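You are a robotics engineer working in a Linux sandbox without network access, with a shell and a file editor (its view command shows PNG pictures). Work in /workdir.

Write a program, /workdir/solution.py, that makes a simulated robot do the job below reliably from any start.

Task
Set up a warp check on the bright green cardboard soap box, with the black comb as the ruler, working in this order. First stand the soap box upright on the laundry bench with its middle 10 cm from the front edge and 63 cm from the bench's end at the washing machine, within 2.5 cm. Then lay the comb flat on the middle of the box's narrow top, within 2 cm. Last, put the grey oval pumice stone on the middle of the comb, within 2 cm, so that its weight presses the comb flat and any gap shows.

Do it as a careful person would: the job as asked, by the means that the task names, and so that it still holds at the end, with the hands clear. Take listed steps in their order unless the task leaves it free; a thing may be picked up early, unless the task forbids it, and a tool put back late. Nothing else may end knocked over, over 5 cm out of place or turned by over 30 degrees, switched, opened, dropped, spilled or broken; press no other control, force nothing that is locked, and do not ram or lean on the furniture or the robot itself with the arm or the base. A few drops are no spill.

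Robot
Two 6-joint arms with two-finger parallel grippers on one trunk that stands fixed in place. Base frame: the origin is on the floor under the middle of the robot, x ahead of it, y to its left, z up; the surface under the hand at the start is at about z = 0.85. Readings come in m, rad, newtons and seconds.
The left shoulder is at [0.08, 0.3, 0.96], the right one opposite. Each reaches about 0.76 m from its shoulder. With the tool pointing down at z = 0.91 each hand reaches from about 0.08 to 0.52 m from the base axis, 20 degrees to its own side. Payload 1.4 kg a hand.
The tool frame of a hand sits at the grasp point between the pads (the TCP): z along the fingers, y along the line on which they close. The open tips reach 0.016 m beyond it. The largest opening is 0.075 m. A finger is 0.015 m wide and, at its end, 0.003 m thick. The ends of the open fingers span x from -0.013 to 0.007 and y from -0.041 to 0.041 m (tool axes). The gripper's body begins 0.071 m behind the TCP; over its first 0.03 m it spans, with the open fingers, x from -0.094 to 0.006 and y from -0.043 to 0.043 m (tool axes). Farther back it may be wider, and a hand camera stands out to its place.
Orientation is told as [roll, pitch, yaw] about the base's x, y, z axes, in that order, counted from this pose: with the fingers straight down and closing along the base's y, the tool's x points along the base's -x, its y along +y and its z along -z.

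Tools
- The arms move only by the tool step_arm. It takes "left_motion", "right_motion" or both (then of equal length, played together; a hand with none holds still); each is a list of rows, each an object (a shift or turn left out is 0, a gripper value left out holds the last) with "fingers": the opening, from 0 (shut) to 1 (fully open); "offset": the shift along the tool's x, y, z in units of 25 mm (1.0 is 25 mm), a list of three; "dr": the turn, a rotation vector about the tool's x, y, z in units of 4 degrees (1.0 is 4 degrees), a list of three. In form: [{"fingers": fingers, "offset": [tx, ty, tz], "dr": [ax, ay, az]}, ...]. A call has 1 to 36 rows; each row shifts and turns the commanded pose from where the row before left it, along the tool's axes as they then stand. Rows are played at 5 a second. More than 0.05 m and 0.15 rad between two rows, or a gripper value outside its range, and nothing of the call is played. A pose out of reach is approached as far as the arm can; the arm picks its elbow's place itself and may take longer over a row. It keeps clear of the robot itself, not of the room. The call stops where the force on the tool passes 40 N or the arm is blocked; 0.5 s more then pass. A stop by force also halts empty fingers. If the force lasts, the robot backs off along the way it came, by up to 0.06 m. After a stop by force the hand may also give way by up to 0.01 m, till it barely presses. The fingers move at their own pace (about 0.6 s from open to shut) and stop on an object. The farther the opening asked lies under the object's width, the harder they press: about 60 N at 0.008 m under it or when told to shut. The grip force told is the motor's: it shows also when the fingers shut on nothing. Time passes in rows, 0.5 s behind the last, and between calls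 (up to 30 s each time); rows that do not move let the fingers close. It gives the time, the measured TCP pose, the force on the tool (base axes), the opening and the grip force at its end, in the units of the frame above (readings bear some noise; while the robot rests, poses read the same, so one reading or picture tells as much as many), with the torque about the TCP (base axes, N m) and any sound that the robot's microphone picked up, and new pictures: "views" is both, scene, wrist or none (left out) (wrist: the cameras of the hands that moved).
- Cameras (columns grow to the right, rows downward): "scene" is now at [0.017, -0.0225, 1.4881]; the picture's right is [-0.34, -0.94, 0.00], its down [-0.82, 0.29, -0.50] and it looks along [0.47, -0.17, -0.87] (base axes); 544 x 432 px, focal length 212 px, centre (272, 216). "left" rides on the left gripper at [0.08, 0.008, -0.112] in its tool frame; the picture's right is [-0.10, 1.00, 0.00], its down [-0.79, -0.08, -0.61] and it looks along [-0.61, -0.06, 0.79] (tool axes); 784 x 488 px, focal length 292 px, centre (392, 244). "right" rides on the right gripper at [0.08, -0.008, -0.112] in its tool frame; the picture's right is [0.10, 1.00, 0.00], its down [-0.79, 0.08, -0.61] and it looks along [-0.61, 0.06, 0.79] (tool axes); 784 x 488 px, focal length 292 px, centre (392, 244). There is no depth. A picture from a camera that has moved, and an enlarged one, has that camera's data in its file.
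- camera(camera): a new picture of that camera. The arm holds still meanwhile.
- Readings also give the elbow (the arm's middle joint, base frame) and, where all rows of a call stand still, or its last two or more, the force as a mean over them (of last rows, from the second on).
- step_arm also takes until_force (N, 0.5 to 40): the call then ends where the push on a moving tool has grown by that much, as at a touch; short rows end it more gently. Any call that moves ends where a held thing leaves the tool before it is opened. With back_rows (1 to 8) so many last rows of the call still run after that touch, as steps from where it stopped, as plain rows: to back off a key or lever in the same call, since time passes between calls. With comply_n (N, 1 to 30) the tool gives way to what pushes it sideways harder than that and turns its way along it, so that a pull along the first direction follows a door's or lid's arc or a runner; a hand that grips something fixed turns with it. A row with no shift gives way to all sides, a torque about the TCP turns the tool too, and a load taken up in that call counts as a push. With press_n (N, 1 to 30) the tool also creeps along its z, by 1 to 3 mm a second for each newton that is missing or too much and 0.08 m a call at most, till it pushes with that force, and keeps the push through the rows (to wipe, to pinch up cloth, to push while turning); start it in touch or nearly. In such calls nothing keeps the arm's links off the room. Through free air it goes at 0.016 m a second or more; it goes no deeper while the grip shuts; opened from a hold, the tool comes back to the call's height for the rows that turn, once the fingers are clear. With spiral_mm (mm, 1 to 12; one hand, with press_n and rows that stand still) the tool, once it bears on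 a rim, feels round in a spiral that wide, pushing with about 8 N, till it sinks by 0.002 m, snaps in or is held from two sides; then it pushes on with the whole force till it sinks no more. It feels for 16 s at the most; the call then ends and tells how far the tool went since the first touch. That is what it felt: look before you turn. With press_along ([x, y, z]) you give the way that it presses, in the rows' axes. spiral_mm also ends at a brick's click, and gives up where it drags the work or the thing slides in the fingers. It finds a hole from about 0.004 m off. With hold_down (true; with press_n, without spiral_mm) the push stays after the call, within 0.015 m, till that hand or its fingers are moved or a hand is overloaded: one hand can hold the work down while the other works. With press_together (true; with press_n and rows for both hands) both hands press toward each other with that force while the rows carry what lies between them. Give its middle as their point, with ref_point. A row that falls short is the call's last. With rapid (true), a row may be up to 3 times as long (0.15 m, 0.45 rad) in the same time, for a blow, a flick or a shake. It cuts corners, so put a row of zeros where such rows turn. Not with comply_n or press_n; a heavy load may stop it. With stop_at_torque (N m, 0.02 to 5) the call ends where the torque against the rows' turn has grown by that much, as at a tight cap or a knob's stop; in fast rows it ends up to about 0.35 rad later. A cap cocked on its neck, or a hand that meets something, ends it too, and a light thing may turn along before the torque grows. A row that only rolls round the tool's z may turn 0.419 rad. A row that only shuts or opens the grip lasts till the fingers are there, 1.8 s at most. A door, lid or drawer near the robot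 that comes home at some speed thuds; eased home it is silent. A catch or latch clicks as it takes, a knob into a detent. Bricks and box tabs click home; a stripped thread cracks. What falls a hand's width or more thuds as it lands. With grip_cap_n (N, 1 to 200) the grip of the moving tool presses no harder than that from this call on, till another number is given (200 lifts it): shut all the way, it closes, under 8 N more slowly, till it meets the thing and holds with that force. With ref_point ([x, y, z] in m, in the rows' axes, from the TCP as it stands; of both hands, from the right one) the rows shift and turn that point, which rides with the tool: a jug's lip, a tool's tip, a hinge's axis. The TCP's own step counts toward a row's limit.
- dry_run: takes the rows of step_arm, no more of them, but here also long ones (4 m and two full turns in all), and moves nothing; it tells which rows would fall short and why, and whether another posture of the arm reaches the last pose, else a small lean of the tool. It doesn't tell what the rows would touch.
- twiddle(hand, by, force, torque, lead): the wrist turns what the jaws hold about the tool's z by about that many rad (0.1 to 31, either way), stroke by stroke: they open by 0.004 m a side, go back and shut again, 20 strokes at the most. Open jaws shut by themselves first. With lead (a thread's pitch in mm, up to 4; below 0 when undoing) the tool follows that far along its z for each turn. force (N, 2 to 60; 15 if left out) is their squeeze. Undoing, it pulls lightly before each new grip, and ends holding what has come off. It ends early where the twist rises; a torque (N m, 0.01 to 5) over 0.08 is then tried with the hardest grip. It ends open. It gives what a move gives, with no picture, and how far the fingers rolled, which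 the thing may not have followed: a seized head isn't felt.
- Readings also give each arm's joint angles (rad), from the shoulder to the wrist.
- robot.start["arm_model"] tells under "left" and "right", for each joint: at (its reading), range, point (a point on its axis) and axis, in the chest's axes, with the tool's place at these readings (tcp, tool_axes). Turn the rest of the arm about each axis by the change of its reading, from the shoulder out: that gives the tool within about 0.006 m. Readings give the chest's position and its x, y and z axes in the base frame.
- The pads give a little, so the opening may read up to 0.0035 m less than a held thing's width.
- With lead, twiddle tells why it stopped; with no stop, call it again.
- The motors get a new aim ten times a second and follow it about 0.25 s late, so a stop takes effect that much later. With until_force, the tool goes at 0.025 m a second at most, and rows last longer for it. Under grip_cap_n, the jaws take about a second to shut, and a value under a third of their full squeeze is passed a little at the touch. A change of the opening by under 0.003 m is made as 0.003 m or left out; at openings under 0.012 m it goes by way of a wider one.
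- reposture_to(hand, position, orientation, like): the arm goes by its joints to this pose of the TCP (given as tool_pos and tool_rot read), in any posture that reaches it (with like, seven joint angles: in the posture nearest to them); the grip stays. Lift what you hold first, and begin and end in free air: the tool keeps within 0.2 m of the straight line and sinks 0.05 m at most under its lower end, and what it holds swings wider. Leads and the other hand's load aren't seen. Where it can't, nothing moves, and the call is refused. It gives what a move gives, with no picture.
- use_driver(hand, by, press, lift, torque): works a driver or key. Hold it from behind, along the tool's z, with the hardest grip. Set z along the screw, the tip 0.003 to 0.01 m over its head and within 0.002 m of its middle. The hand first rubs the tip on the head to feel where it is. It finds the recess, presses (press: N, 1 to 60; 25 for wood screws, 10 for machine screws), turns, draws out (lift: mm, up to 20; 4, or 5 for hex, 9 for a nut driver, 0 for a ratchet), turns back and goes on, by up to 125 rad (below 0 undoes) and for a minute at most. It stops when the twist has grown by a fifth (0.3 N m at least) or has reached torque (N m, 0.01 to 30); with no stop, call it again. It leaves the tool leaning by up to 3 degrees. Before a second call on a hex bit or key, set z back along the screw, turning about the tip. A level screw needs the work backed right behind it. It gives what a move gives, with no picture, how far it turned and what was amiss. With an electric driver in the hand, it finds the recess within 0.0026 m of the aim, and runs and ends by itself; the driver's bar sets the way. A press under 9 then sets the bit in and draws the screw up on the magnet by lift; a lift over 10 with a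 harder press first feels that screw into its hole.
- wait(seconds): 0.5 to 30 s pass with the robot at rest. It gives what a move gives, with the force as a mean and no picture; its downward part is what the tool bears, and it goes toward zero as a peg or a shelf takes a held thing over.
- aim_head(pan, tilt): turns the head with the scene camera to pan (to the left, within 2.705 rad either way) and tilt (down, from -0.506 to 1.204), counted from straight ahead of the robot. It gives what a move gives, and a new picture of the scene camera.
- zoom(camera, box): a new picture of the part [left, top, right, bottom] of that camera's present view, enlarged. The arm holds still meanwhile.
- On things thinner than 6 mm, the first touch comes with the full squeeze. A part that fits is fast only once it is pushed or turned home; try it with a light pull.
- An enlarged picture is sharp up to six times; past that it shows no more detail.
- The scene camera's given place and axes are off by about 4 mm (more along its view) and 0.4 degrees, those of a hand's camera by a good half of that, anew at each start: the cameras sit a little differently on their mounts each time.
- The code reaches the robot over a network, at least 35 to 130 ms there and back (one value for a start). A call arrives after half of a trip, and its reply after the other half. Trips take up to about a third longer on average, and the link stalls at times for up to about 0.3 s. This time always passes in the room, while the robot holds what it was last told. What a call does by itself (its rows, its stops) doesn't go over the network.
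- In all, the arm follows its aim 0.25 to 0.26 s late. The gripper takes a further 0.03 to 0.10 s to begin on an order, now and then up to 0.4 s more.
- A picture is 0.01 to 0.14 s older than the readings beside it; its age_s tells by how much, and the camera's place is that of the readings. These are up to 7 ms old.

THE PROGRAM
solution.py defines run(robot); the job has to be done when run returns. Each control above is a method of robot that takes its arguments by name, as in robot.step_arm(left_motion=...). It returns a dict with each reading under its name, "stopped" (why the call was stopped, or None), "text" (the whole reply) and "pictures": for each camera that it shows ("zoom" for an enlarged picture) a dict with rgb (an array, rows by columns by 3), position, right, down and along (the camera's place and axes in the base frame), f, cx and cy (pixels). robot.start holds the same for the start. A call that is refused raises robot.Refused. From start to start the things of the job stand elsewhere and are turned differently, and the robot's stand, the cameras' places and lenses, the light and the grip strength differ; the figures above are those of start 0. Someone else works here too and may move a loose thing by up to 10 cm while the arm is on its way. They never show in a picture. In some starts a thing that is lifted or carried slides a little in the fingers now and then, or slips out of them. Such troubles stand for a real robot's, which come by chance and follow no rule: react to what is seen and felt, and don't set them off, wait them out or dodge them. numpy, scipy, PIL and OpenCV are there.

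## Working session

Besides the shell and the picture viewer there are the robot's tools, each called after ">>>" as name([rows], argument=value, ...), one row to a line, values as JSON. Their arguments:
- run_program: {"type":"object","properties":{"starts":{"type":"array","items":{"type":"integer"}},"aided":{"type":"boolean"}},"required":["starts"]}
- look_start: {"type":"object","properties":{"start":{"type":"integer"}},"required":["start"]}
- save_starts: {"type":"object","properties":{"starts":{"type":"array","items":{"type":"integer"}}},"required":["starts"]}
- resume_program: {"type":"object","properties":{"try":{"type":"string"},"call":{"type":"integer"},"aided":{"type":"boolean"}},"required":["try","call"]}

Start 0 reads:
t: 0.0
left_tool_pos: [0.398, 0.298, 0.8857]
left_tool_rot: [0.0, -0.005, -0.011]
left_wrist_force: [0.2, -0.8, -0.4]
left_moment: [-0.03, -0.01, 0.02]
left_grip_width: 0.0751
left_finger_force: 0.1
left_joint angles: [0.007, 0.464, 0.0, 1.627, 1.045, 1.571, -0.003]
left_elbow: [0.198, 0.299, 1.196]
right_tool_pos: [0.3976, -0.3001, 0.8842]
right_tool_rot: [-0.009, -0.002, 0.008]
right_wrist_force: [-0.4, 0.0, -0.3]
right_moment: [-0.01, 0.0, -0.01]
right_grip_width: 0.0751
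right_finger_force: 0.0
right_joint angles: [0.003, 0.468, 0.0, 1.628, 1.044, 1.58, -0.005]
right_elbow: [0.1992, -0.2991, 1.196]
chest position: [0.0, 0.0, 0.9601]
chest axes: [[1.0, 0.0, 0.0], [0.0, 1.0, 0.0], [0.0, 0.0, 1.0]]
head pan, tilt: [-0.344, 1.052]
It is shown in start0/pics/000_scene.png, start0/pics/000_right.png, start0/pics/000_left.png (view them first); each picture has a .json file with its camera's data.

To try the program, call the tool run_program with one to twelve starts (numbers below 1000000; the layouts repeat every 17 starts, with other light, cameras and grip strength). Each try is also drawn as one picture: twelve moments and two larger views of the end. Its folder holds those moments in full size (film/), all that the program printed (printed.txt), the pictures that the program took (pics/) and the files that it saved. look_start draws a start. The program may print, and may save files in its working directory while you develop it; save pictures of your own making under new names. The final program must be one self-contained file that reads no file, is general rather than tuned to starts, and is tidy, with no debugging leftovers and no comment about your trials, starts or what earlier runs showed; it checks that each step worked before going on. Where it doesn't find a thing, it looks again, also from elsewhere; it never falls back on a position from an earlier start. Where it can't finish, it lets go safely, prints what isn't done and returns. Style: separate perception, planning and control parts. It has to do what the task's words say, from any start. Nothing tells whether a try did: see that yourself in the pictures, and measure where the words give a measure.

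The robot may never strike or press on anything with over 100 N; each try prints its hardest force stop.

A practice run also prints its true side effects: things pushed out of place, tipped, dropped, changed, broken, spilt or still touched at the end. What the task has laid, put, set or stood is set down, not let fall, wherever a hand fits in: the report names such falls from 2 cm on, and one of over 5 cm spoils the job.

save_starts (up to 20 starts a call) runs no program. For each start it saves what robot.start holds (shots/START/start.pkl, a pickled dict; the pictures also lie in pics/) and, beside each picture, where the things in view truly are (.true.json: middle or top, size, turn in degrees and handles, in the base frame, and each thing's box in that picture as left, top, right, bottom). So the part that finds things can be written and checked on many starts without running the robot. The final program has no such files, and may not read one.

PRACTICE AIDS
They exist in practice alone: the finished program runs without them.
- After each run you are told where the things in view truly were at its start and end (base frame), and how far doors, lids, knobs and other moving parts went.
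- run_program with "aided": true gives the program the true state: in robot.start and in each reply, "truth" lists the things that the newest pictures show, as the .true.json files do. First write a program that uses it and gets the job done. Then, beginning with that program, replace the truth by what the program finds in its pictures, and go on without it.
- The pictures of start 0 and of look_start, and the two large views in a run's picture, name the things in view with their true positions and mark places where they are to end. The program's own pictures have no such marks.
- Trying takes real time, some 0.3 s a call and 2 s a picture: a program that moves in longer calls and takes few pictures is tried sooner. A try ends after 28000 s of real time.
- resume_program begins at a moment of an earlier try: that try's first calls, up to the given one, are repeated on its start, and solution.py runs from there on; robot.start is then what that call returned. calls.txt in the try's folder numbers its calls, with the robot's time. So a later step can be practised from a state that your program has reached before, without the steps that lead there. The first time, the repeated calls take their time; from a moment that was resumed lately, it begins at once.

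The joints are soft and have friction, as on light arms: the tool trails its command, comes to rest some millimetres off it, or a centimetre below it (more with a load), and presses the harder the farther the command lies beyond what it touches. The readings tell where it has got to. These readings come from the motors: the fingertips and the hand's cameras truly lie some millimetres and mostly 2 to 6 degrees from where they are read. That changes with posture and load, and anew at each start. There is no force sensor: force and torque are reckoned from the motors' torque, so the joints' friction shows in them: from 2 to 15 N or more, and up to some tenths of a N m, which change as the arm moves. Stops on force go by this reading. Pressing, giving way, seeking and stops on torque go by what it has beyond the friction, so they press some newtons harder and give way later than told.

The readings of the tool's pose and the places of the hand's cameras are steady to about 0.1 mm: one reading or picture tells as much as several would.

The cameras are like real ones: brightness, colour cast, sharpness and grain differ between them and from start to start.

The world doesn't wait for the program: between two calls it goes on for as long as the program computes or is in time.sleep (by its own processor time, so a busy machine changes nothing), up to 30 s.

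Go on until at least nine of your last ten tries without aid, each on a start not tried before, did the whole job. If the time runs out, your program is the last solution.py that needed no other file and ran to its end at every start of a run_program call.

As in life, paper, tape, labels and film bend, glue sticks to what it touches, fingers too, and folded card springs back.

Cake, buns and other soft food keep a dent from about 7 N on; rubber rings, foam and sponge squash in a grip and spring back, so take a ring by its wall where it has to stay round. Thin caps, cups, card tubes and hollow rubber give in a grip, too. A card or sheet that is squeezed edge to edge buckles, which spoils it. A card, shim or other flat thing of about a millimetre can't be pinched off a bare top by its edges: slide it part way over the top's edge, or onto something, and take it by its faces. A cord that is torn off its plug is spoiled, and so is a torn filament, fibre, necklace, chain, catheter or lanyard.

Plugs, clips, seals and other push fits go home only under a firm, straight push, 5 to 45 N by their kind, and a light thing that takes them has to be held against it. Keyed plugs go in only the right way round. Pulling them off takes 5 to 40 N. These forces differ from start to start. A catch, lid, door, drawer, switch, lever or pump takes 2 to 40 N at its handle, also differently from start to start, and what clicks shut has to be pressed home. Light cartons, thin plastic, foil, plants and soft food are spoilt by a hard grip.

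```bash
cd /workdir && ls -laR . | head -50 && cat start0/pics/*.json && nproc && free -g && python3 -V && pip list 2>/dev/null
```

```text
.:
total 16
drwxr-xr-x  4 agent agent 4096 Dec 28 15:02 .
drwxr-xr-x 22 root  root  4096 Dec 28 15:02 ..
drwxr-xr-x  2 agent agent 4096 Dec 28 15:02 pics
drwxr-xr-x  3 agent agent 4096 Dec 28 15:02 start0

./pics:
total 8
drwxr-xr-x 2 agent agent 4096 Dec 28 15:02 .
drwxr-xr-x 4 agent agent 4096 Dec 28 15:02 ..

./start0:
total 12
drwxr-xr-x 3 agent agent 4096 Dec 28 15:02 .
drwxr-xr-x 4 agent agent 4096 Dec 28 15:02 ..
drwxr-xr-x 2 agent agent 4096 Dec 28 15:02 pics

./start0/pics:
total 1364
drwxr-xr-x 2 agent agent   4096 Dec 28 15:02 .
drwxr-xr-x 3 agent agent   4096 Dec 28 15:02 ..
-rw-r--r-- 1 agent agent    197 Jan  1  1970 000_left.json
-rw-r--r-- 1 agent agent 464061 Jan  1  1970 000_left.png
-rw-r--r-- 1 agent agent    199 Jan  1  1970 000_right.json
-rw-r--r-- 1 agent agent 522053 Jan  1  1970 000_right.png
-rw-r--r-- 1 agent agent    197 Jan  1  1970 000_scene.json
-rw-r--r-- 1 agent agent 384742 Jan  1  1970 000_scene.png
{"position": [0.3183, 0.3059, 0.9969], "right": [0.1077, 0.9942, 0.0004], "down": [0.7827, -0.0851, 0.6165], "along": [0.613, -0.066, -0.7873], "f": 292.5, "cx": 392.0, "cy": 244.0, "age_s": 0.029}{"position": [0.3173, -0.308, 0.9963], "right": [-0.1067, 0.9943, -0.0092], "down": [0.7851, 0.0899, 0.6129], "along": [0.6102, 0.0582, -0.7901], "f": 292.5, "cx": 392.0, "cy": 244.0, "age_s": 0.049}{"position": [0.017, -0.0225, 1.4881], "right": [-0.337, -0.9415, 0.0], "down": [-0.8179, 0.2928, -0.4954], "along": [0.4664, -0.167, -0.8687], "f": 211.7, "cx": 272.0, "cy": 216.0, "age_s": 0.026}2
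               total        used        free      shared  buff/cache   available
Mem:               3           0           3           0           0           3
Swap:              0           0           0
Python 3.13.15
```

View /workdir/start0/pics/000_scene.png

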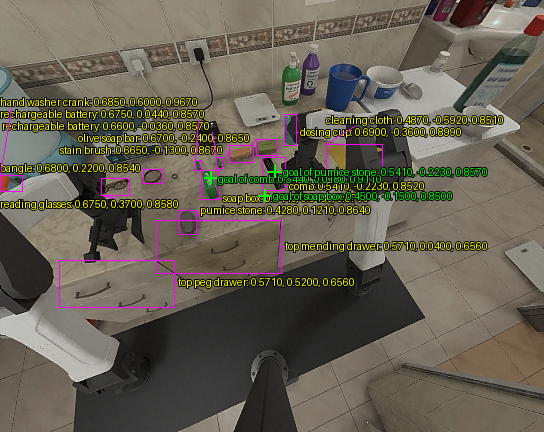

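View /workdir/start0/pics/000_right.png

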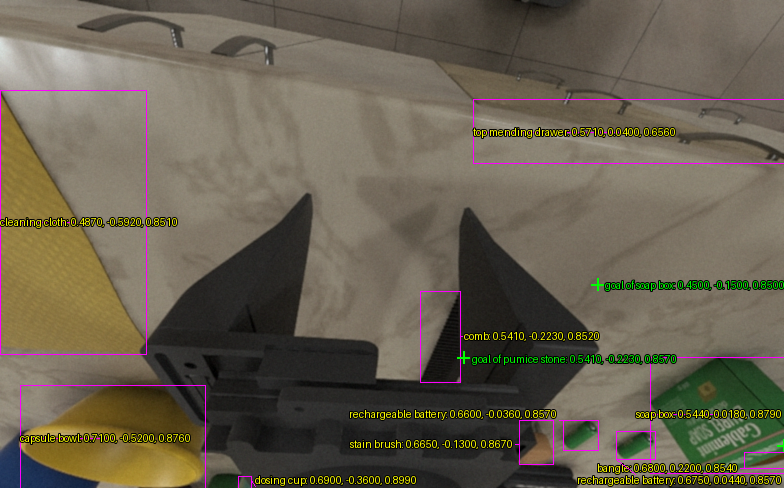

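View /workdir/start0/pics/000_left.png

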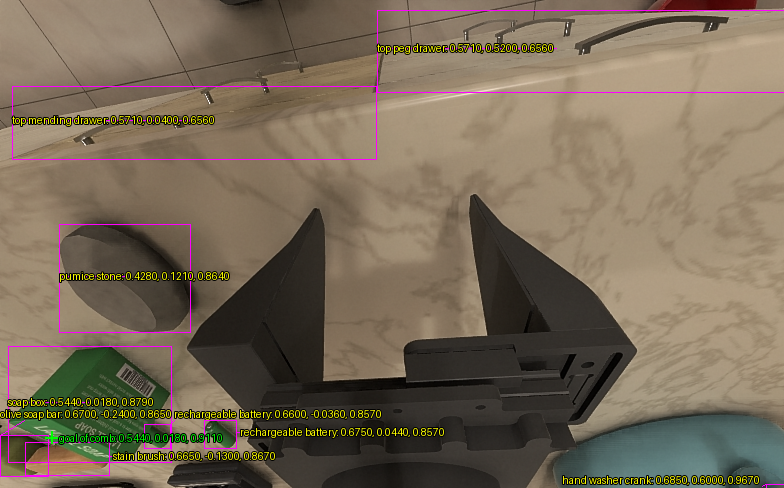

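>>> save_starts(starts=[0,1,2,3,4,5,6,7,8,9,10,11,12,13,14,15,16])

```text
shots/0: start.pkl, pics/000_scene.true.json, pics/000_right.true.json, pics/000_left.true.json
shots/1: start.pkl, pics/000_scene.true.json, pics/000_right.true.json, pics/000_left.true.json
shots/2: start.pkl, pics/000_scene.true.json, pics/000_right.true.json, pics/000_left.true.json
shots/3: start.pkl, pics/000_scene.true.json, pics/000_right.true.json, pics/000_left.true.json
shots/4: start.pkl, pics/000_scene.true.json, pics/000_right.true.json, pics/000_left.true.json
shots/5: start.pkl, pics/000_scene.true.json, pics/000_right.true.json, pics/000_left.true.json
shots/6: start.pkl, pics/000_scene.true.json, pics/000_right.true.json, pics/000_left.true.json
shots/7: start.pkl, pics/000_scene.true.json, pics/000_right.true.json, pics/000_left.true.json
shots/8: start.pkl, pics/000_scene.true.json, pics/000_right.true.json, pics/000_left.true.json
shots/9: start.pkl, pics/000_scene.true.json, pics/000_right.true.json, pics/000_left.true.json
shots/10: start.pkl, pics/000_scene.true.json, pics/000_right.true.json, pics/000_left.true.json
shots/11: start.pkl, pics/000_scene.true.json, pics/000_right.true.json, pics/000_left.true.json
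shots/12: start.pkl, pics/000_scene.true.json, pics/000_right.true.json, pics/000_left.true.json
shots/13: start.pkl, pics/000_scene.true.json, pics/000_right.true.json, pics/000_left.true.json
shots/14: start.pkl, pics/000_scene.true.json, pics/000_right.true.json, pics/000_left.true.json
shots/15: start.pkl, pics/000_scene.true.json, pics/000_right.true.json, pics/000_left.true.json
shots/16: start.pkl, pics/000_scene.true.json, pics/000_right.true.json, pics/000_left.true.json
```

```bash
cd /workdir && ls -R shots/0 && cat shots/0/pics/000_scene.true.json && python3 -c "
import pickle
d=pickle.load(open('shots/0/start.pkl','rb'))
for k,v in d.items():
    if k=='pictures':
        for c,p in v.items(): print(c,{a:(b if a!='rgb' else b.shape) for a,b in p.items()})
    else: print(k,repr(v))
"; python3 -c "
import numpy, scipy, cv2, PIL; print(numpy.__version__, scipy.__version__, cv2.__version__, PIL.__version__)"; python3 -c "import matplotlib"
```

```text
shots/0:
pics
start.pkl

shots/0/pics:
000_left.json
000_left.png
000_left.true.json
000_right.json
000_right.png
000_right.true.json
000_scene.json
000_scene.png
000_scene.true.json
{"time_s": 0.0, "things": [{"name": "soap box", "centre": [0.544, 0.018, 0.879], "size": [0.085, 0.034, 0.058], "yaw": 0.0, "tilt": 0, "foot_top_z": [0.85, 0.908], "box": [201, 170, 219, 199]}, {"name": "laundry bench", "top": [0.72, -0.005, 0.85], "size": [1.5, 0.7], "yaw": -90.0}, {"name": "comb", "centre": [0.541, -0.223, 0.852], "size": [0.166, 0.034, 0.004], "yaw": 0.0, "tilt": 0, "foot_top_z": [0.85, 0.854], "box": [262, 157, 285, 190]}, {"name": "pumice stone", "centre": [0.428, 0.121, 0.864], "size": [0.086, 0.052, 0.028], "yaw": 0.0, "tilt": 0, "foot_top_z": [0.85, 0.878], "box": [179, 210, 196, 234]}, {"name": "olive soap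 bar", "centre": [0.67, -0.24, 0.865], "size": [0.078, 0.054, 0.03], "yaw": -96.0, "tilt": 0, "foot_top_z": [0.85, 0.88], "box": [256, 139, 277, 155]}, {"name": "reading glasses", "centre": [0.675, 0.37, 0.858], "size": [0.128, 0.04, 0.016], "yaw": -86.0, "tilt": 0, "foot_top_z": [0.85, 0.866], "box": [101, 178, 129, 195]}, {"name": "bangle", "centre": [0.68, 0.22, 0.854], "size": [0.064, 0.064, 0.008], "yaw": -90.0, "tilt": 0, "foot_top_z": [0.85, 0.858], "box": [143, 169, 162, 183]}, {"name": "dosing cup", "centre": [0.69, -0.36, 0.899], "size": [0.074, 0.07, 0.098], "yaw": -90.0, "tilt": 0, "foot_top_z": [0.85, 0.948], "box": [284, 114, 296, 145]}, {"name": "cleaning cloth", "centre": [0.487, -0.592, 0.851], "corners": [[0.597, -0.696, 0.851], [0.591, -0.478, 0.851], [0.371, -0.483, 0.851], [0.377, -0.701, 0.851]], "top_z": 0.851, "own_corners": [[0.371, -0.483, 0.851], [0.377, -0.701, 0.851], [0.597, -0.696, 0.851], [0.591, -0.478, 0.851]], "lies_open": 1.0, "box": [326, 144, 382, 176]}, {"name": "stain brush", "centre": [0.665, -0.13, 0.867], "size": [0.095, 0.036, 0.034], "yaw": -82.0, "tilt": 0, "foot_top_z": [0.85, 0.884], "box": [229, 145, 253, 162]}, {"name": "top peg drawer", "centre": [0.571, 0.52, 0.656], "handles": [[0.358, 0.52, 0.698]], "moves": "slides", "axis": [-1.0, 0.0, 0.0], "now": 0.0, "shut_open": [0.0, 0.43], "box": [59, 260, 174, 307]}, {"name": "rechargeable battery", "centre": [0.66, -0.036, 0.857], "size": [0.014, 0.014, 0.05], "yaw": -90.0, "tilt": 90, "foot_top_z": [0.847, 0.867], "box": [216, 157, 222, 168]}, {"name": "rechargeable battery", "centre": [0.675, 0.044, 0.857], "size": [0.014, 0.014, 0.05], "yaw": -90.0, "tilt": 90, "foot_top_z": [0.847, 0.867], "box": [195, 160, 201, 170]}, {"name": "capsule bowl", "centre": [0.71, -0.52, 0.876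], "size": [0.15, 0.146, 0.051], "yaw": -90.0, "tilt": 0, "foot_top_z": [0.85, 0.901]}, {"name": "top mending drawer", "centre": [0.571, 0.04, 0.656], "handles": [[0.358, 0.04, 0.698]], "moves": "slides", "axis": [-1.0, 0.0, 0.0], "now": 0.0, "shut_open": [0.0, 0.43], "box": [156, 220, 281, 273]}, {"name": "hand washer crank", "centre": [0.685, 0.6, 0.967], "handles": [[0.677, 0.6, 0.975]], "moves": "turns", "axis": [1.0, 0.0, 0.0], "pivot": [0.72, 0.6, 0.925], "now": 0.0, "shut_open": [0.0, 360.0], "box": [0, 175, 22, 191]}]}stopped None
text 't: 0.0\nleft_tool_pos: [0.398, 0.298, 0.8857]\nleft_tool_rot: [0.0, -0.005, -0.011]\nleft_wrist_force: [0.2, -0.8, -0.4]\nleft_moment: [-0.03, -0.01, 0.02]\nleft_grip_width: 0.0751\nleft_finger_force: 0.1\nleft_joint angles: [0.007, 0.464, 0.0, 1.627, 1.045, 1.571, -0.003]\nleft_elbow: [0.198, 0.299, 1.196]\nright_tool_pos: [0.3976, -0.3001, 0.8842]\nright_tool_rot: [-0.009, -0.002, 0.008]\nright_wrist_force: [-0.4, 0.0, -0.3]\nright_moment: [-0.01, 0.0, -0.01]\nright_grip_width: 0.0751\nright_finger_force: 0.0\nright_joint angles: [0.003, 0.468, 0.0, 1.628, 1.044, 1.58, -0.005]\nright_elbow: [0.1992, -0.2991, 1.196]\nchest position: [0.0, 0.0, 0.9601]\nchest axes: [[1.0, 0.0, 0.0], [0.0, 1.0, 0.0], [0.0, 0.0, 1.0]]\nhead pan, tilt: [-0.344, 1.052]'
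t 0.0
left_tool_pos [0.398, 0.298, 0.8857]
left_tool_rot [0.0, -0.005, -0.011]
left_wrist_force [0.2, -0.8, -0.4]
left_moment [-0.03, -0.01, 0.02]
left_grip_width 0.0751
left_finger_force 0.1
left_joint angles [0.007, 0.464, 0.0, 1.627, 1.045, 1.571, -0.003]
left_elbow [0.198, 0.299, 1.196]
right_tool_pos [0.3976, -0.3001, 0.8842]
right_tool_rot [-0.009, -0.002, 0.008]
right_wrist_force [-0.4, 0.0, -0.3]
right_moment [-0.01, 0.0, -0.01]
right_grip_width 0.0751
right_finger_force 0.0
right_joint angles [0.003, 0.468, 0.0, 1.628, 1.044, 1.58, -0.005]
right_elbow [0.1992, -0.2991, 1.196]
chest position [0.0, 0.0, 0.9601]
chest axes [[1.0, 0.0, 0.0], [0.0, 1.0, 0.0], [0.0, 0.0, 1.0]]
head pan, tilt [-0.344, 1.052]
scene {'position': array([ 0.017 , -0.0225,  1.4881]), 'right': array([-0.337 , -0.9415,  0.    ]), 'down': array([-0.8179,  0.2928, -0.4954]), 'along': array([ 0.4664, -0.167 , -0.8687]), 'f': 211.7, 'cx': 272.0, 'cy': 216.0, 'age_s': 0.026, 'rgb': (432, 544, 3)}
right {'position': array([ 0.3173, -0.308 ,  0.9963]), 'right': array([-0.1067,  0.9943, -0.0092]), 'down': array([0.7851, 0.0899, 0.6129]), 'along': array([ 0.6102,  0.0582, -0.7901]), 'f': 292.5, 'cx': 392.0, 'cy': 244.0, 'age_s': 0.049, 'rgb': (488, 784, 3)}
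left {'position': array([0.3183, 0.3059, 0.9969]), 'right': array([1.077e-01, 9.942e-01, 4.000e-04]), 'down': array([ 0.7827, -0.0851,  0.6165]), 'along': array([ 0.613 , -0.066 , -0.7873]), 'f': 292.5, 'cx': 392.0, 'cy': 244.0, 'age_s': 0.029, 'rgb': (488, 784, 3)}
arm_model {'left': {'at': [0.00681, 0.46496, 0.0, 1.62665, 1.04493, 1.57167, -0.00367], 'range': [[-2.58309, 3.01942], [-1.53589, 2.05949], [0.0, 0.0], [0.03491, 3.05433], [-1.53589, 1.53589], [0.03491, 3.10669], [-2.05949, 2.05949]], 'point': [[0.06, 0.3, -0.0409], [0.08, 0.2998, 0.0], [0.08, 0.2998, 0.0], [0.1984, 0.299, 0.236], [0.4407, 0.2974, 0.1661], [0.4806, 0.2971, 0.0923], [0.4413, 0.2974, 0.0568]], 'axis': [[0.0, 0.0, -1.0], [0.0068, 1.0, 0.0], [0.0, 0.0, 0.0], [0.0068, 1.0, 0.0], [0.0068, 1.0, 0.0], [1.0, -0.0068, 0.0051], [-0.0051, -0.0008, 1.0]], 'slides': [False, False, False, False, False, False, False], 'tcp': [0.398, 0.298, -0.0744], 'tool_axes': [[-0.9999, 0.0105, -0.0051], [0.0104, 0.9999, 0.0008], [0.0051, 0.0008, -1.0]]}, 'right': {'at': [0.00401, 0.46775, 0.0, 1.62839, 1.04336, 1.579, -0.00506], 'range': [[-2.58309, 3.01942], [-1.53589, 2.05949], [0.0, 0.0], [0.03491, 3.05433], [-1.53589, 1.53589], [0.03491, 3.10669], [-2.05949, 2.05949]], 'point': [[0.06, -0.3, -0.0409], [0.08, -0.2999, 0.0], [0.08, -0.2999, 0.0], [0.199, -0.2994, 0.2356], [0.4411, -0.2985, 0.1647], [0.4808, -0.2983, 0.0908], [0.4413, -0.2988, 0.0554]], 'axis': [[0.0, 0.0, 1.0], [-0.004, 1.0, 0.0], [0.0, 0.0, 0.0], [-0.004, 1.0, 0.0], [-0.004, 1.0, 0.0], [-1.0, -0.004, -0.0021], [0.0022, -0.0081, -1.0]], 'slides': [False, False, False, False, False, False, False], 'tcp': [0.3976, -0.3002, -0.0757], 'tool_axes': [[-1.0, -0.009, -0.0021], [-0.009, 0.9999, -0.0082], [0.0022, -0.0081, -1.0]]}}
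2.3.5 1.16.1 4.12.0 12.3.0Traceback (most recent call last):
  File "<string>", line 1, in <module>
    import matplotlib
ModuleNotFoundError: No module named 'matplotlib'
```

```bash
cd /workdir && cat > tab.py <<'E'
import json,pickle,glob
import numpy as np
for s in range(17):
    d=pickle.load(open(f'shots/{s}/start.pkl','rb'))
    T={}
    for c in ['left','right','scene']:
        for t in json.load(open(f'shots/{s}/pics/000_{c}.true.json'))['things']: T[t['name']]=t
    print(s,'head',d['head pan, tilt'],'L',d['left_tool_pos'],'R',d['right_tool_pos'],'chest',d['chest position'], 'f',d['pictures']['scene']['f'],d['pictures']['left']['f'],d['pictures']['right']['f'], d['pictures']['scene']['position'])
    for n in ['laundry bench','soap box','comb','pumice stone']:
        t=T.get(n)
        print('   ',n,{k:v for k,v in t.items() if k not in('name','box')} if t else None)
    print('    others',[(n,t.get('centre',t.get('top'))[:2]) for n,t in T.items() if n not in ['laundry bench','soap box','comb','pumice stone']])
E
python3 tab.py
```

```text
0 head [-0.344, 1.052] L [0.398, 0.298, 0.8857] R [0.3976, -0.3001, 0.8842] chest [0.0, 0.0, 0.9601] f 211.7 292.5 292.5 [ 0.017  -0.0225  1.4881]
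    laundry bench {'top': [0.72, -0.005, 0.85], 'size': [1.5, 0.7], 'yaw': -90.0}
    soap box {'centre': [0.544, 0.018, 0.879], 'size': [0.085, 0.034, 0.058], 'yaw': 0.0, 'tilt': 0, 'foot_top_z': [0.85, 0.908]}
    comb {'centre': [0.541, -0.223, 0.852], 'size': [0.166, 0.034, 0.004], 'yaw': 0.0, 'tilt': 0, 'foot_top_z': [0.85, 0.854]}
    pumice stone {'centre': [0.428, 0.121, 0.864], 'size': [0.086, 0.052, 0.028], 'yaw': 0.0, 'tilt': 0, 'foot_top_z': [0.85, 0.878]}
    others [('olive soap bar', [0.67, -0.24]), ('reading glasses', [0.675, 0.37]), ('bangle', [0.68, 0.22]), ('dosing cup', [0.69, -0.36]), ('cleaning cloth', [0.487, -0.592]), ('stain brush', [0.665, -0.13]), ('top peg drawer', [0.571, 0.52]), ('rechargeable battery', [0.675, 0.044]), ('capsule bowl', [0.71, -0.52]), ('top mending drawer', [0.571, 0.04]), ('hand washer crank', [0.685, 0.6])]
1 head [-0.295, 1.103] L [0.3995, 0.2973, 0.8859] R [0.396, -0.3027, 0.8845] chest [0.0, 0.0, 0.9599] f 226.1 292.5 292.5 [ 0.0147 -0.0184  1.4849]
    laundry bench {'top': [0.72, -0.055, 0.85], 'size': [1.5, 0.7], 'yaw': -90.0}
    soap box {'centre': [0.487, -0.072, 0.879], 'size': [0.085, 0.034, 0.058], 'yaw': 0.0, 'tilt': 0, 'foot_top_z': [0.85, 0.908]}
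    comb {'centre': [0.443, -0.388, 0.852], 'size': [0.166, 0.034, 0.004], 'yaw': 0.0, 'tilt': 0, 'foot_top_z': [0.85, 0.854]}
    pumice stone {'centre': [0.542, 0.054, 0.864], 'size': [0.086, 0.052, 0.028], 'yaw': 0.0, 'tilt': 0, 'foot_top_z': [0.85, 0.878]}
    others [('olive soap bar', [0.67, -0.29]), ('reading glasses', [0.675, 0.32]), ('right arm of the reading glasses', [0.681, 0.321]), ('left arm of the reading glasses', [0.681, 0.32]), ('stain brush', [0.665, -0.18]), ('bangle', [0.68, 0.17]), ('dosing cup', [0.69, -0.41]), ('finger ring', [0.65, 0.09]), ('top peg drawer', [0.571, 0.47]), ('rechargeable battery', [0.66, -0.086]), ('cleaning cloth', [0.487, -0.642]), ('ultrasonic start button', [0.786, 0.286])]
2 head [-0.126, 0.855] L [0.3074, 0.3009, 0.885] R [0.3976, -0.3032, 0.8843] chest [0.0001, -0.0001, 0.9601] f 280.7 292.5 292.5 [ 0.0321 -0.0099  1.5026]
    laundry bench {'top': [0.67, -0.005, 0.85], 'size': [1.5, 0.7], 'yaw': -90.0}
    soap box {'centre': [0.489, -0.04, 0.879], 'size': [0.085, 0.034, 0.058], 'yaw': 0.0, 'tilt': 0, 'foot_top_z': [0.85, 0.908]}
    comb {'centre': [0.457, -0.327, 0.852], 'size': [0.166, 0.034, 0.004], 'yaw': 0.0, 'tilt': 0, 'foot_top_z': [0.85, 0.854]}
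    pumice stone {'centre': [0.409, 0.253, 0.864], 'size': [0.086, 0.052, 0.028], 'yaw': 0.0, 'tilt': 0, 'foot_top_z': [0.85, 0.878]}
    others [('olive soap bar', [0.62, -0.24]), ('dosing cup', [0.64, -0.36]), ('stain brush', [0.615, -0.13]), ('cleaning cloth', [0.437, -0.592]), ('reading glasses', [0.625, 0.37]), ('right arm of the reading glasses', [0.631, 0.371]), ('left arm of the reading glasses', [0.631, 0.37]), ('bangle', [0.63, 0.22]), ('finger ring', [0.6, 0.14]), ('capsule bowl', [0.66, -0.52]), ('rechargeable battery', [0.61, -0.036]), ('top peg drawer', [0.521, 0.52])]
3 head [0.059, 1.1] L [0.3982, 0.2969, 0.886] R [0.3981, -0.2994, 0.8845] chest [0.0, 0.0002, 0.9601] f 271.4 292.5 292.5 [0.0176 0.0038 1.4851]
    laundry bench {'top': [0.72, -0.005, 0.85], 'size': [1.5, 0.7], 'yaw': -90.0}
    soap box {'centre': [0.506, -0.042, 0.879], 'size': [0.085, 0.034, 0.058], 'yaw': 0.0, 'tilt': 0, 'foot_top_z': [0.85, 0.908]}
    comb {'centre': [0.498, -0.31, 0.852], 'size': [0.166, 0.034, 0.004], 'yaw': 0.0, 'tilt': 0, 'foot_top_z': [0.85, 0.854]}
    pumice stone {'centre': [0.485, 0.277, 0.864], 'size': [0.086, 0.052, 0.028], 'yaw': 0.0, 'tilt': 0, 'foot_top_z': [0.85, 0.878]}
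    others [('olive soap bar', [0.67, -0.24]), ('reading glasses', [0.675, 0.37]), ('bangle', [0.68, 0.22]), ('dosing cup', [0.69, -0.36]), ('finger ring', [0.65, 0.14]), ('cleaning cloth', [0.487, -0.592]), ('stain brush', [0.665, -0.13]), ('top peg drawer', [0.571, 0.52]), ('rechargeable battery', [0.675, 0.044]), ('capsule bowl', [0.71, -0.52]), ('top mending drawer', [0.571, 0.04])]
4 head [-0.173, 0.827] L [0.3973, 0.3021, 0.8858] R [0.3991, -0.3024, 0.8845] chest [-0.0, -0.0, 0.96] f 243.0 292.5 292.5 [ 0.033  -0.0138  1.5048]
    laundry bench {'top': [0.72, -0.055, 0.85], 'size': [1.5, 0.7], 'yaw': -90.0}
    soap box {'centre': [0.546, -0.056, 0.879], 'size': [0.085, 0.034, 0.058], 'yaw': 0.0, 'tilt': 0, 'foot_top_z': [0.85, 0.908]}
    comb {'centre': [0.423, -0.402, 0.852], 'size': [0.166, 0.034, 0.004], 'yaw': 0.0, 'tilt': 0, 'foot_top_z': [0.85, 0.854]}
    pumice stone {'centre': [0.512, 0.207, 0.864], 'size': [0.086, 0.052, 0.028], 'yaw': 0.0, 'tilt': 0, 'foot_top_z': [0.85, 0.878]}
    others [('olive soap bar', [0.67, -0.29]), ('reading glasses', [0.675, 0.32]), ('right arm of the reading glasses', [0.681, 0.321]), ('left arm of the reading glasses', [0.681, 0.32]), ('stain brush', [0.665, -0.18]), ('dosing cup', [0.69, -0.41]), ('bangle', [0.68, 0.17]), ('finger ring', [0.65, 0.09]), ('top peg drawer', [0.571, 0.47]), ('rechargeable battery', [0.66, -0.086]), ('cleaning cloth', [0.487, -0.642]), ('hand washer crank', [0.685, 0.55])]
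5 head [-0.297, 0.74] L [0.3967, 0.3, 0.8854] R [0.398, -0.303, 0.8845] chest [-0.0, -0.0001, 0.9599] f 249.3 292.5 292.5 [ 0.0346 -0.0246  1.512 ]
    laundry bench {'top': [0.72, -0.005, 0.85], 'size': [1.5, 0.7], 'yaw': -90.0}
    soap box {'centre': [0.473, -0.012, 0.879], 'size': [0.085, 0.034, 0.058], 'yaw': 0.0, 'tilt': 0, 'foot_top_z': [0.85, 0.908]}
    comb {'centre': [0.534, -0.27, 0.852], 'size': [0.166, 0.034, 0.004], 'yaw': 0.0, 'tilt': 0, 'foot_top_z': [0.85, 0.854]}
    pumice stone {'centre': [0.552, 0.14, 0.864], 'size': [0.086, 0.052, 0.028], 'yaw': 0.0, 'tilt': 0, 'foot_top_z': [0.85, 0.878]}
    others [('olive soap bar', [0.67, -0.24]), ('reading glasses', [0.675, 0.37]), ('bangle', [0.68, 0.22]), ('dosing cup', [0.69, -0.36]), ('finger ring', [0.65, 0.14]), ('cleaning cloth', [0.487, -0.592]), ('stain brush', [0.665, -0.13]), ('top peg drawer', [0.571, 0.52]), ('rechargeable battery', [0.675, 0.044]), ('capsule bowl', [0.71, -0.52]), ('top mending drawer', [0.571, 0.04])]
6 head [-0.223, 0.927] L [0.3996, 0.298, 0.8857] R [0.3981, -0.2984, 0.8848] chest [0.0001, 0.0001, 0.9598] f 241.7 292.5 292.5 [ 0.0269 -0.0166  1.497 ]
    laundry bench {'top': [0.72, -0.005, 0.85], 'size': [1.5, 0.7], 'yaw': -90.0}
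    soap box {'centre': [0.507, -0.049, 0.879], 'size': [0.085, 0.034, 0.058], 'yaw': 0.0, 'tilt': 0, 'foot_top_z': [0.85, 0.908]}
    comb {'centre': [0.5, -0.407, 0.852], 'size': [0.166, 0.034, 0.004], 'yaw': 0.0, 'tilt': 0, 'foot_top_z': [0.85, 0.854]}
    pumice stone {'centre': [0.42, 0.214, 0.864], 'size': [0.086, 0.052, 0.028], 'yaw': 0.0, 'tilt': 0, 'foot_top_z': [0.85, 0.878]}
    others [('olive soap bar', [0.67, -0.24]), ('reading glasses', [0.675, 0.37]), ('bangle', [0.68, 0.22]), ('finger ring', [0.65, 0.14]), ('dosing cup', [0.69, -0.36]), ('cleaning cloth', [0.487, -0.592]), ('stain brush', [0.665, -0.13]), ('top peg drawer', [0.571, 0.52]), ('rechargeable battery', [0.675, 0.044]), ('capsule bowl', [0.71, -0.52]), ('top mending drawer', [0.571, 0.04])]
7 head [0.005, 0.812] L [0.3989, 0.3028, 0.8859] R [0.3956, -0.2996, 0.8844] chest [-0.0, -0.0, 0.9602] f 259.3 292.5 292.5 [3.4900e-02 5.0000e-04 1.5059e+00]
    laundry bench {'top': [0.67, 0.045, 0.85], 'size': [1.5, 0.7], 'yaw': -90.0}
    soap box {'centre': [0.407, 0.035, 0.879], 'size': [0.085, 0.034, 0.058], 'yaw': 0.0, 'tilt': 0, 'foot_top_z': [0.85, 0.908]}
    comb {'centre': [0.467, -0.254, 0.852], 'size': [0.166, 0.034, 0.004], 'yaw': 0.0, 'tilt': 0, 'foot_top_z': [0.85, 0.854]}
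    pumice stone {'centre': [0.498, 0.352, 0.864], 'size': [0.086, 0.052, 0.028], 'yaw': 0.0, 'tilt': 0, 'foot_top_z': [0.85, 0.878]}
    others [('finger ring', [0.6, 0.19]), ('bangle', [0.63, 0.27]), ('dosing cup', [0.64, -0.31]), ('cleaning cloth', [0.437, -0.542]), ('olive soap bar', [0.62, -0.19]), ('reading glasses', [0.625, 0.42]), ('rechargeable battery', [0.61, 0.014]), ('stain brush', [0.615, -0.08]), ('capsule bowl', [0.66, -0.47]), ('top mending drawer', [0.521, 0.09]), ('top peg drawer', [0.521, 0.57])]
8 head [-0.04, 1.0] L [0.3998, 0.2975, 0.8859] R [0.3986, -0.3009, 0.8848] chest [-0.0001, 0.0001, 0.9601] f 275.7 292.5 292.5 [ 0.0243 -0.0029  1.4917]
    laundry bench {'top': [0.77, -0.005, 0.85], 'size': [1.5, 0.7], 'yaw': -90.0}
    soap box {'centre': [0.523, 0.015, 0.879], 'size': [0.085, 0.034, 0.058], 'yaw': 0.0, 'tilt': 0, 'foot_top_z': [0.85, 0.908]}
    comb {'centre': [0.546, -0.374, 0.852], 'size': [0.166, 0.034, 0.004], 'yaw': 0.0, 'tilt': 0, 'foot_top_z': [0.85, 0.854]}
    pumice stone {'centre': [0.503, 0.215, 0.864], 'size': [0.086, 0.052, 0.028], 'yaw': 0.0, 'tilt': 0, 'foot_top_z': [0.85, 0.878]}
    others [('cleaning cloth', [0.537, -0.592]), ('olive soap bar', [0.72, -0.24]), ('reading glasses', [0.725, 0.37]), ('bangle', [0.73, 0.22]), ('finger ring', [0.7, 0.14]), ('dosing cup', [0.74, -0.36]), ('stain brush', [0.715, -0.13]), ('top peg drawer', [0.621, 0.52]), ('top mending drawer', [0.621, 0.04]), ('rechargeable battery', [0.725, 0.044]), ('capsule bowl', [0.76, -0.52])]
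9 head [0.099, 0.888] L [0.3973, 0.2981, 0.8848] R [0.3945, -0.3001, 0.8845] chest [0.0, -0.0002, 0.96] f 252.7 292.5 292.5 [0.0306 0.0077 1.5   ]
    laundry bench {'top': [0.72, -0.005, 0.85], 'size': [1.5, 0.7], 'yaw': -90.0}
    soap box {'centre': [0.467, 0.015, 0.879], 'size': [0.085, 0.034, 0.058], 'yaw': 0.0, 'tilt': 0, 'foot_top_z': [0.85, 0.908]}
    comb {'centre': [0.433, -0.222, 0.852], 'size': [0.166, 0.034, 0.004], 'yaw': 0.0, 'tilt': 0, 'foot_top_z': [0.85, 0.854]}
    pumice stone {'centre': [0.569, 0.173, 0.864], 'size': [0.086, 0.052, 0.028], 'yaw': 0.0, 'tilt': 0, 'foot_top_z': [0.85, 0.878]}
    others [('olive soap bar', [0.67, -0.24]), ('reading glasses', [0.675, 0.37]), ('bangle', [0.68, 0.22]), ('finger ring', [0.65, 0.14]), ('dosing cup', [0.69, -0.36]), ('cleaning cloth', [0.487, -0.592]), ('stain brush', [0.665, -0.13]), ('top peg drawer', [0.571, 0.52]), ('rechargeable battery', [0.675, 0.044]), ('capsule bowl', [0.71, -0.52]), ('top mending drawer', [0.571, 0.04])]
10 head [-0.185, 0.862] L [0.3977, 0.3023, 0.8854] R [0.3979, -0.3033, 0.8843] chest [0.0002, -0.0001, 0.96] f 272.3 292.5 292.5 [ 0.0311 -0.0145  1.502 ]
    laundry bench {'top': [0.67, 0.045, 0.85], 'size': [1.5, 0.7], 'yaw': -90.0}
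    soap box {'centre': [0.456, 0.04, 0.879], 'size': [0.085, 0.034, 0.058], 'yaw': 0.0, 'tilt': 0, 'foot_top_z': [0.85, 0.908]}
    comb {'centre': [0.391, -0.288, 0.852], 'size': [0.166, 0.034, 0.004], 'yaw': 0.0, 'tilt': 0, 'foot_top_z': [0.85, 0.854]}
    pumice stone {'centre': [0.38, 0.131, 0.864], 'size': [0.086, 0.052, 0.028], 'yaw': 0.0, 'tilt': 0, 'foot_top_z': [0.85, 0.878]}
    others [('finger ring', [0.6, 0.19]), ('bangle', [0.63, 0.27]), ('dosing cup', [0.64, -0.31]), ('cleaning cloth', [0.437, -0.542]), ('olive soap bar', [0.62, -0.19]), ('reading glasses', [0.625, 0.42]), ('rechargeable battery', [0.625, 0.094]), ('capsule bowl', [0.66, -0.47]), ('stain brush', [0.615, -0.08]), ('detergent capsule', [0.686, -0.455]), ('top mending drawer', [0.521, 0.09]), ('ultrasonic start button', [0.736, 0.386])]
11 head [-0.002, 1.005] L [0.3983, 0.3012, 0.8853] R [0.3975, -0.3027, 0.8845] chest [0.0001, 0.0, 0.9601] f 258.0 292.5 292.5 [ 2.4100e-02 -1.0000e-04  1.4914e+00]
    laundry bench {'top': [0.72, -0.005, 0.85], 'size': [1.5, 0.7], 'yaw': -90.0}
    soap box {'centre': [0.544, -0.039, 0.879], 'size': [0.085, 0.034, 0.058], 'yaw': 0.0, 'tilt': 0, 'foot_top_z': [0.85, 0.908]}
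    comb {'centre': [0.452, -0.35, 0.852], 'size': [0.166, 0.034, 0.004], 'yaw': 0.0, 'tilt': 0, 'foot_top_z': [0.85, 0.854]}
    pumice stone {'centre': [0.585, 0.287, 0.864], 'size': [0.086, 0.052, 0.028], 'yaw': 0.0, 'tilt': 0, 'foot_top_z': [0.85, 0.878]}
    others [('olive soap bar', [0.67, -0.24]), ('reading glasses', [0.675, 0.37]), ('bangle', [0.68, 0.22]), ('dosing cup', [0.69, -0.36]), ('finger ring', [0.65, 0.14]), ('cleaning cloth', [0.487, -0.592]), ('stain brush', [0.665, -0.13]), ('top peg drawer', [0.571, 0.52]), ('rechargeable battery', [0.675, 0.044]), ('capsule bowl', [0.71, -0.52]), ('top mending drawer', [0.571, 0.04])]
12 head [-0.323, 0.827] L [0.3979, 0.3008, 0.8855] R [0.3967, -0.2986, 0.8845] chest [-0.0001, -0.0, 0.9601] f 279.2 292.5 292.5 [ 0.0301 -0.0254  1.5048]
    laundry bench {'top': [0.77, -0.055, 0.85], 'size': [1.5, 0.7], 'yaw': -90.0}
    soap box {'centre': [0.583, -0.04, 0.879], 'size': [0.085, 0.034, 0.058], 'yaw': 0.0, 'tilt': 0, 'foot_top_z': [0.85, 0.908]}
    comb {'centre': [0.527, -0.342, 0.852], 'size': [0.166, 0.034, 0.004], 'yaw': 0.0, 'tilt': 0, 'foot_top_z': [0.85, 0.854]}
    pumice stone {'centre': [0.444, 0.142, 0.864], 'size': [0.086, 0.052, 0.028], 'yaw': 0.0, 'tilt': 0, 'foot_top_z': [0.85, 0.878]}
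    others [('olive soap bar', [0.72, -0.29]), ('reading glasses', [0.725, 0.32]), ('right arm of the reading glasses', [0.731, 0.321]), ('left arm of the reading glasses', [0.731, 0.32]), ('stain brush', [0.715, -0.18]), ('bangle', [0.73, 0.17]), ('dosing cup', [0.74, -0.41]), ('top peg drawer', [0.621, 0.47]), ('finger ring', [0.7, 0.09]), ('cleaning cloth', [0.537, -0.642]), ('rechargeable battery', [0.71, -0.086]), ('top mending drawer', [0.621, -0.01])]
13 head [-0.031, 0.768] L [0.3978, 0.2983, 0.8847] R [0.3981, -0.3031, 0.8839] chest [-0.0002, 0.0, 0.96] f 220.8 292.5 292.5 [ 0.0369 -0.0027  1.5095]
    laundry bench {'top': [0.77, -0.005, 0.85], 'size': [1.5, 0.7], 'yaw': -90.0}
    soap box {'centre': [0.564, -0.007, 0.879], 'size': [0.085, 0.034, 0.058], 'yaw': 0.0, 'tilt': 0, 'foot_top_z': [0.85, 0.908]}
    comb {'centre': [0.58, -0.353, 0.852], 'size': [0.166, 0.034, 0.004], 'yaw': 0.0, 'tilt': 0, 'foot_top_z': [0.85, 0.854]}
    pumice stone {'centre': [0.569, 0.281, 0.864], 'size': [0.086, 0.052, 0.028], 'yaw': 0.0, 'tilt': 0, 'foot_top_z': [0.85, 0.878]}
    others [('cleaning cloth', [0.537, -0.592]), ('olive soap bar', [0.72, -0.24]), ('reading glasses', [0.725, 0.37]), ('bangle', [0.73, 0.22]), ('dosing cup', [0.74, -0.36]), ('stain brush', [0.715, -0.13]), ('top peg drawer', [0.621, 0.52]), ('top mending drawer', [0.621, 0.04]), ('rechargeable battery', [0.725, 0.044]), ('capsule bowl', [0.76, -0.52]), ('left detergent cupboard door', [0.44, -0.343])]
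14 head [-0.12, 1.025] L [0.3982, 0.2979, 0.8859] R [0.393, -0.3029, 0.8843] chest [-0.0001, 0.0, 0.9601] f 243.9 292.5 292.5 [ 0.0223 -0.0083  1.49  ]
    laundry bench {'top': [0.72, -0.055, 0.85], 'size': [1.5, 0.7], 'yaw': -90.0}
    soap box {'centre': [0.493, -0.076, 0.879], 'size': [0.085, 0.034, 0.058], 'yaw': 0.0, 'tilt': 0, 'foot_top_z': [0.85, 0.908]}
    comb {'centre': [0.502, -0.423, 0.852], 'size': [0.166, 0.034, 0.004], 'yaw': 0.0, 'tilt': 0, 'foot_top_z': [0.85, 0.854]}
    pumice stone {'centre': [0.446, 0.304, 0.864], 'size': [0.086, 0.052, 0.028], 'yaw': 0.0, 'tilt': 0, 'foot_top_z': [0.85, 0.878]}
    others [('olive soap bar', [0.67, -0.29]), ('reading glasses', [0.675, 0.32]), ('right arm of the reading glasses', [0.681, 0.321]), ('left arm of the reading glasses', [0.681, 0.32]), ('stain brush', [0.665, -0.18]), ('bangle', [0.68, 0.17]), ('dosing cup', [0.69, -0.41]), ('finger ring', [0.65, 0.09]), ('top peg drawer', [0.571, 0.47]), ('rechargeable battery', [0.66, -0.086]), ('cleaning cloth', [0.487, -0.642]), ('ultrasonic start button', [0.786, 0.286])]
15 head [0.171, 0.976] L [0.3958, 0.3004, 0.8874] R [0.3977, -0.3004, 0.8841] chest [0.0001, -0.0001, 0.9599] f 229.2 292.5 292.5 [0.0248 0.0121 1.4935]
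    laundry bench {'top': [0.72, 0.045, 0.85], 'size': [1.5, 0.7], 'yaw': -90.0}
    soap box {'centre': [0.491, 0.058, 0.879], 'size': [0.085, 0.034, 0.058], 'yaw': 0.0, 'tilt': 0, 'foot_top_z': [0.85, 0.908]}
    comb {'centre': [0.501, -0.178, 0.852], 'size': [0.166, 0.034, 0.004], 'yaw': 0.0, 'tilt': 0, 'foot_top_z': [0.85, 0.854]}
    pumice stone {'centre': [0.438, 0.38, 0.864], 'size': [0.086, 0.052, 0.028], 'yaw': 0.0, 'tilt': 0, 'foot_top_z': [0.85, 0.878]}
    others [('cleaning cloth', [0.487, -0.542]), ('finger ring', [0.65, 0.19]), ('bangle', [0.68, 0.27]), ('dosing cup', [0.69, -0.31]), ('olive soap bar', [0.67, -0.19]), ('stain brush', [0.665, -0.08]), ('rechargeable battery', [0.66, 0.014]), ('capsule bowl', [0.71, -0.47]), ('top mending drawer', [0.571, 0.09]), ('top peg drawer', [0.571, 0.57]), ('left detergent cupboard door', [0.39, -0.293])]
16 head [-0.197, 0.787] L [0.3982, 0.2977, 0.886] R [0.3975, -0.3034, 0.8845] chest [-0.0001, -0.0, 0.96] f 250.5 292.5 292.5 [ 0.0345 -0.0161  1.508 ]
    laundry bench {'top': [0.72, -0.005, 0.85], 'size': [1.5, 0.7], 'yaw': -90.0}
    soap box {'centre': [0.479, -0.036, 0.879], 'size': [0.085, 0.034, 0.058], 'yaw': 0.0, 'tilt': 0, 'foot_top_z': [0.85, 0.908]}
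    comb {'centre': [0.448, -0.34, 0.852], 'size': [0.166, 0.034, 0.004], 'yaw': 0.0, 'tilt': 0, 'foot_top_z': [0.85, 0.854]}
    pumice stone {'centre': [0.577, 0.22, 0.864], 'size': [0.086, 0.052, 0.028], 'yaw': 0.0, 'tilt': 0, 'foot_top_z': [0.85, 0.878]}
    others [('olive soap bar', [0.67, -0.24]), ('reading glasses', [0.675, 0.37]), ('bangle', [0.68, 0.22]), ('dosing cup', [0.69, -0.36]), ('finger ring', [0.65, 0.14]), ('cleaning cloth', [0.487, -0.592]), ('stain brush', [0.665, -0.13]), ('top peg drawer', [0.571, 0.52]), ('rechargeable battery', [0.66, -0.036]), ('capsule bowl', [0.71, -0.52]), ('top mending drawer', [0.571, 0.04])]
```

```bash
cd /workdir && mkdir -p v && python3 -c "
import pickle,numpy as np,cv2
ims=[pickle.load(open(f'shots/{s}/start.pkl','rb'))['pictures']['scene']['rgb'] for s in range(17)]
ims.append(ims[0]*0)
for k in range(3):
    a=np.vstack([np.hstack(ims[6*k:6*k+3]),np.hstack(ims[6*k+3:6*k+6])])
    cv2.imwrite(f'v/m{k}.png',a[...,::-1])
cv2.imwrite('v/s0.png',cv2.resize(ims[0],None,fx=3,fy=3,interpolation=cv2.INTER_CUBIC)[...,::-1])
"
```

```text
(no output)
```

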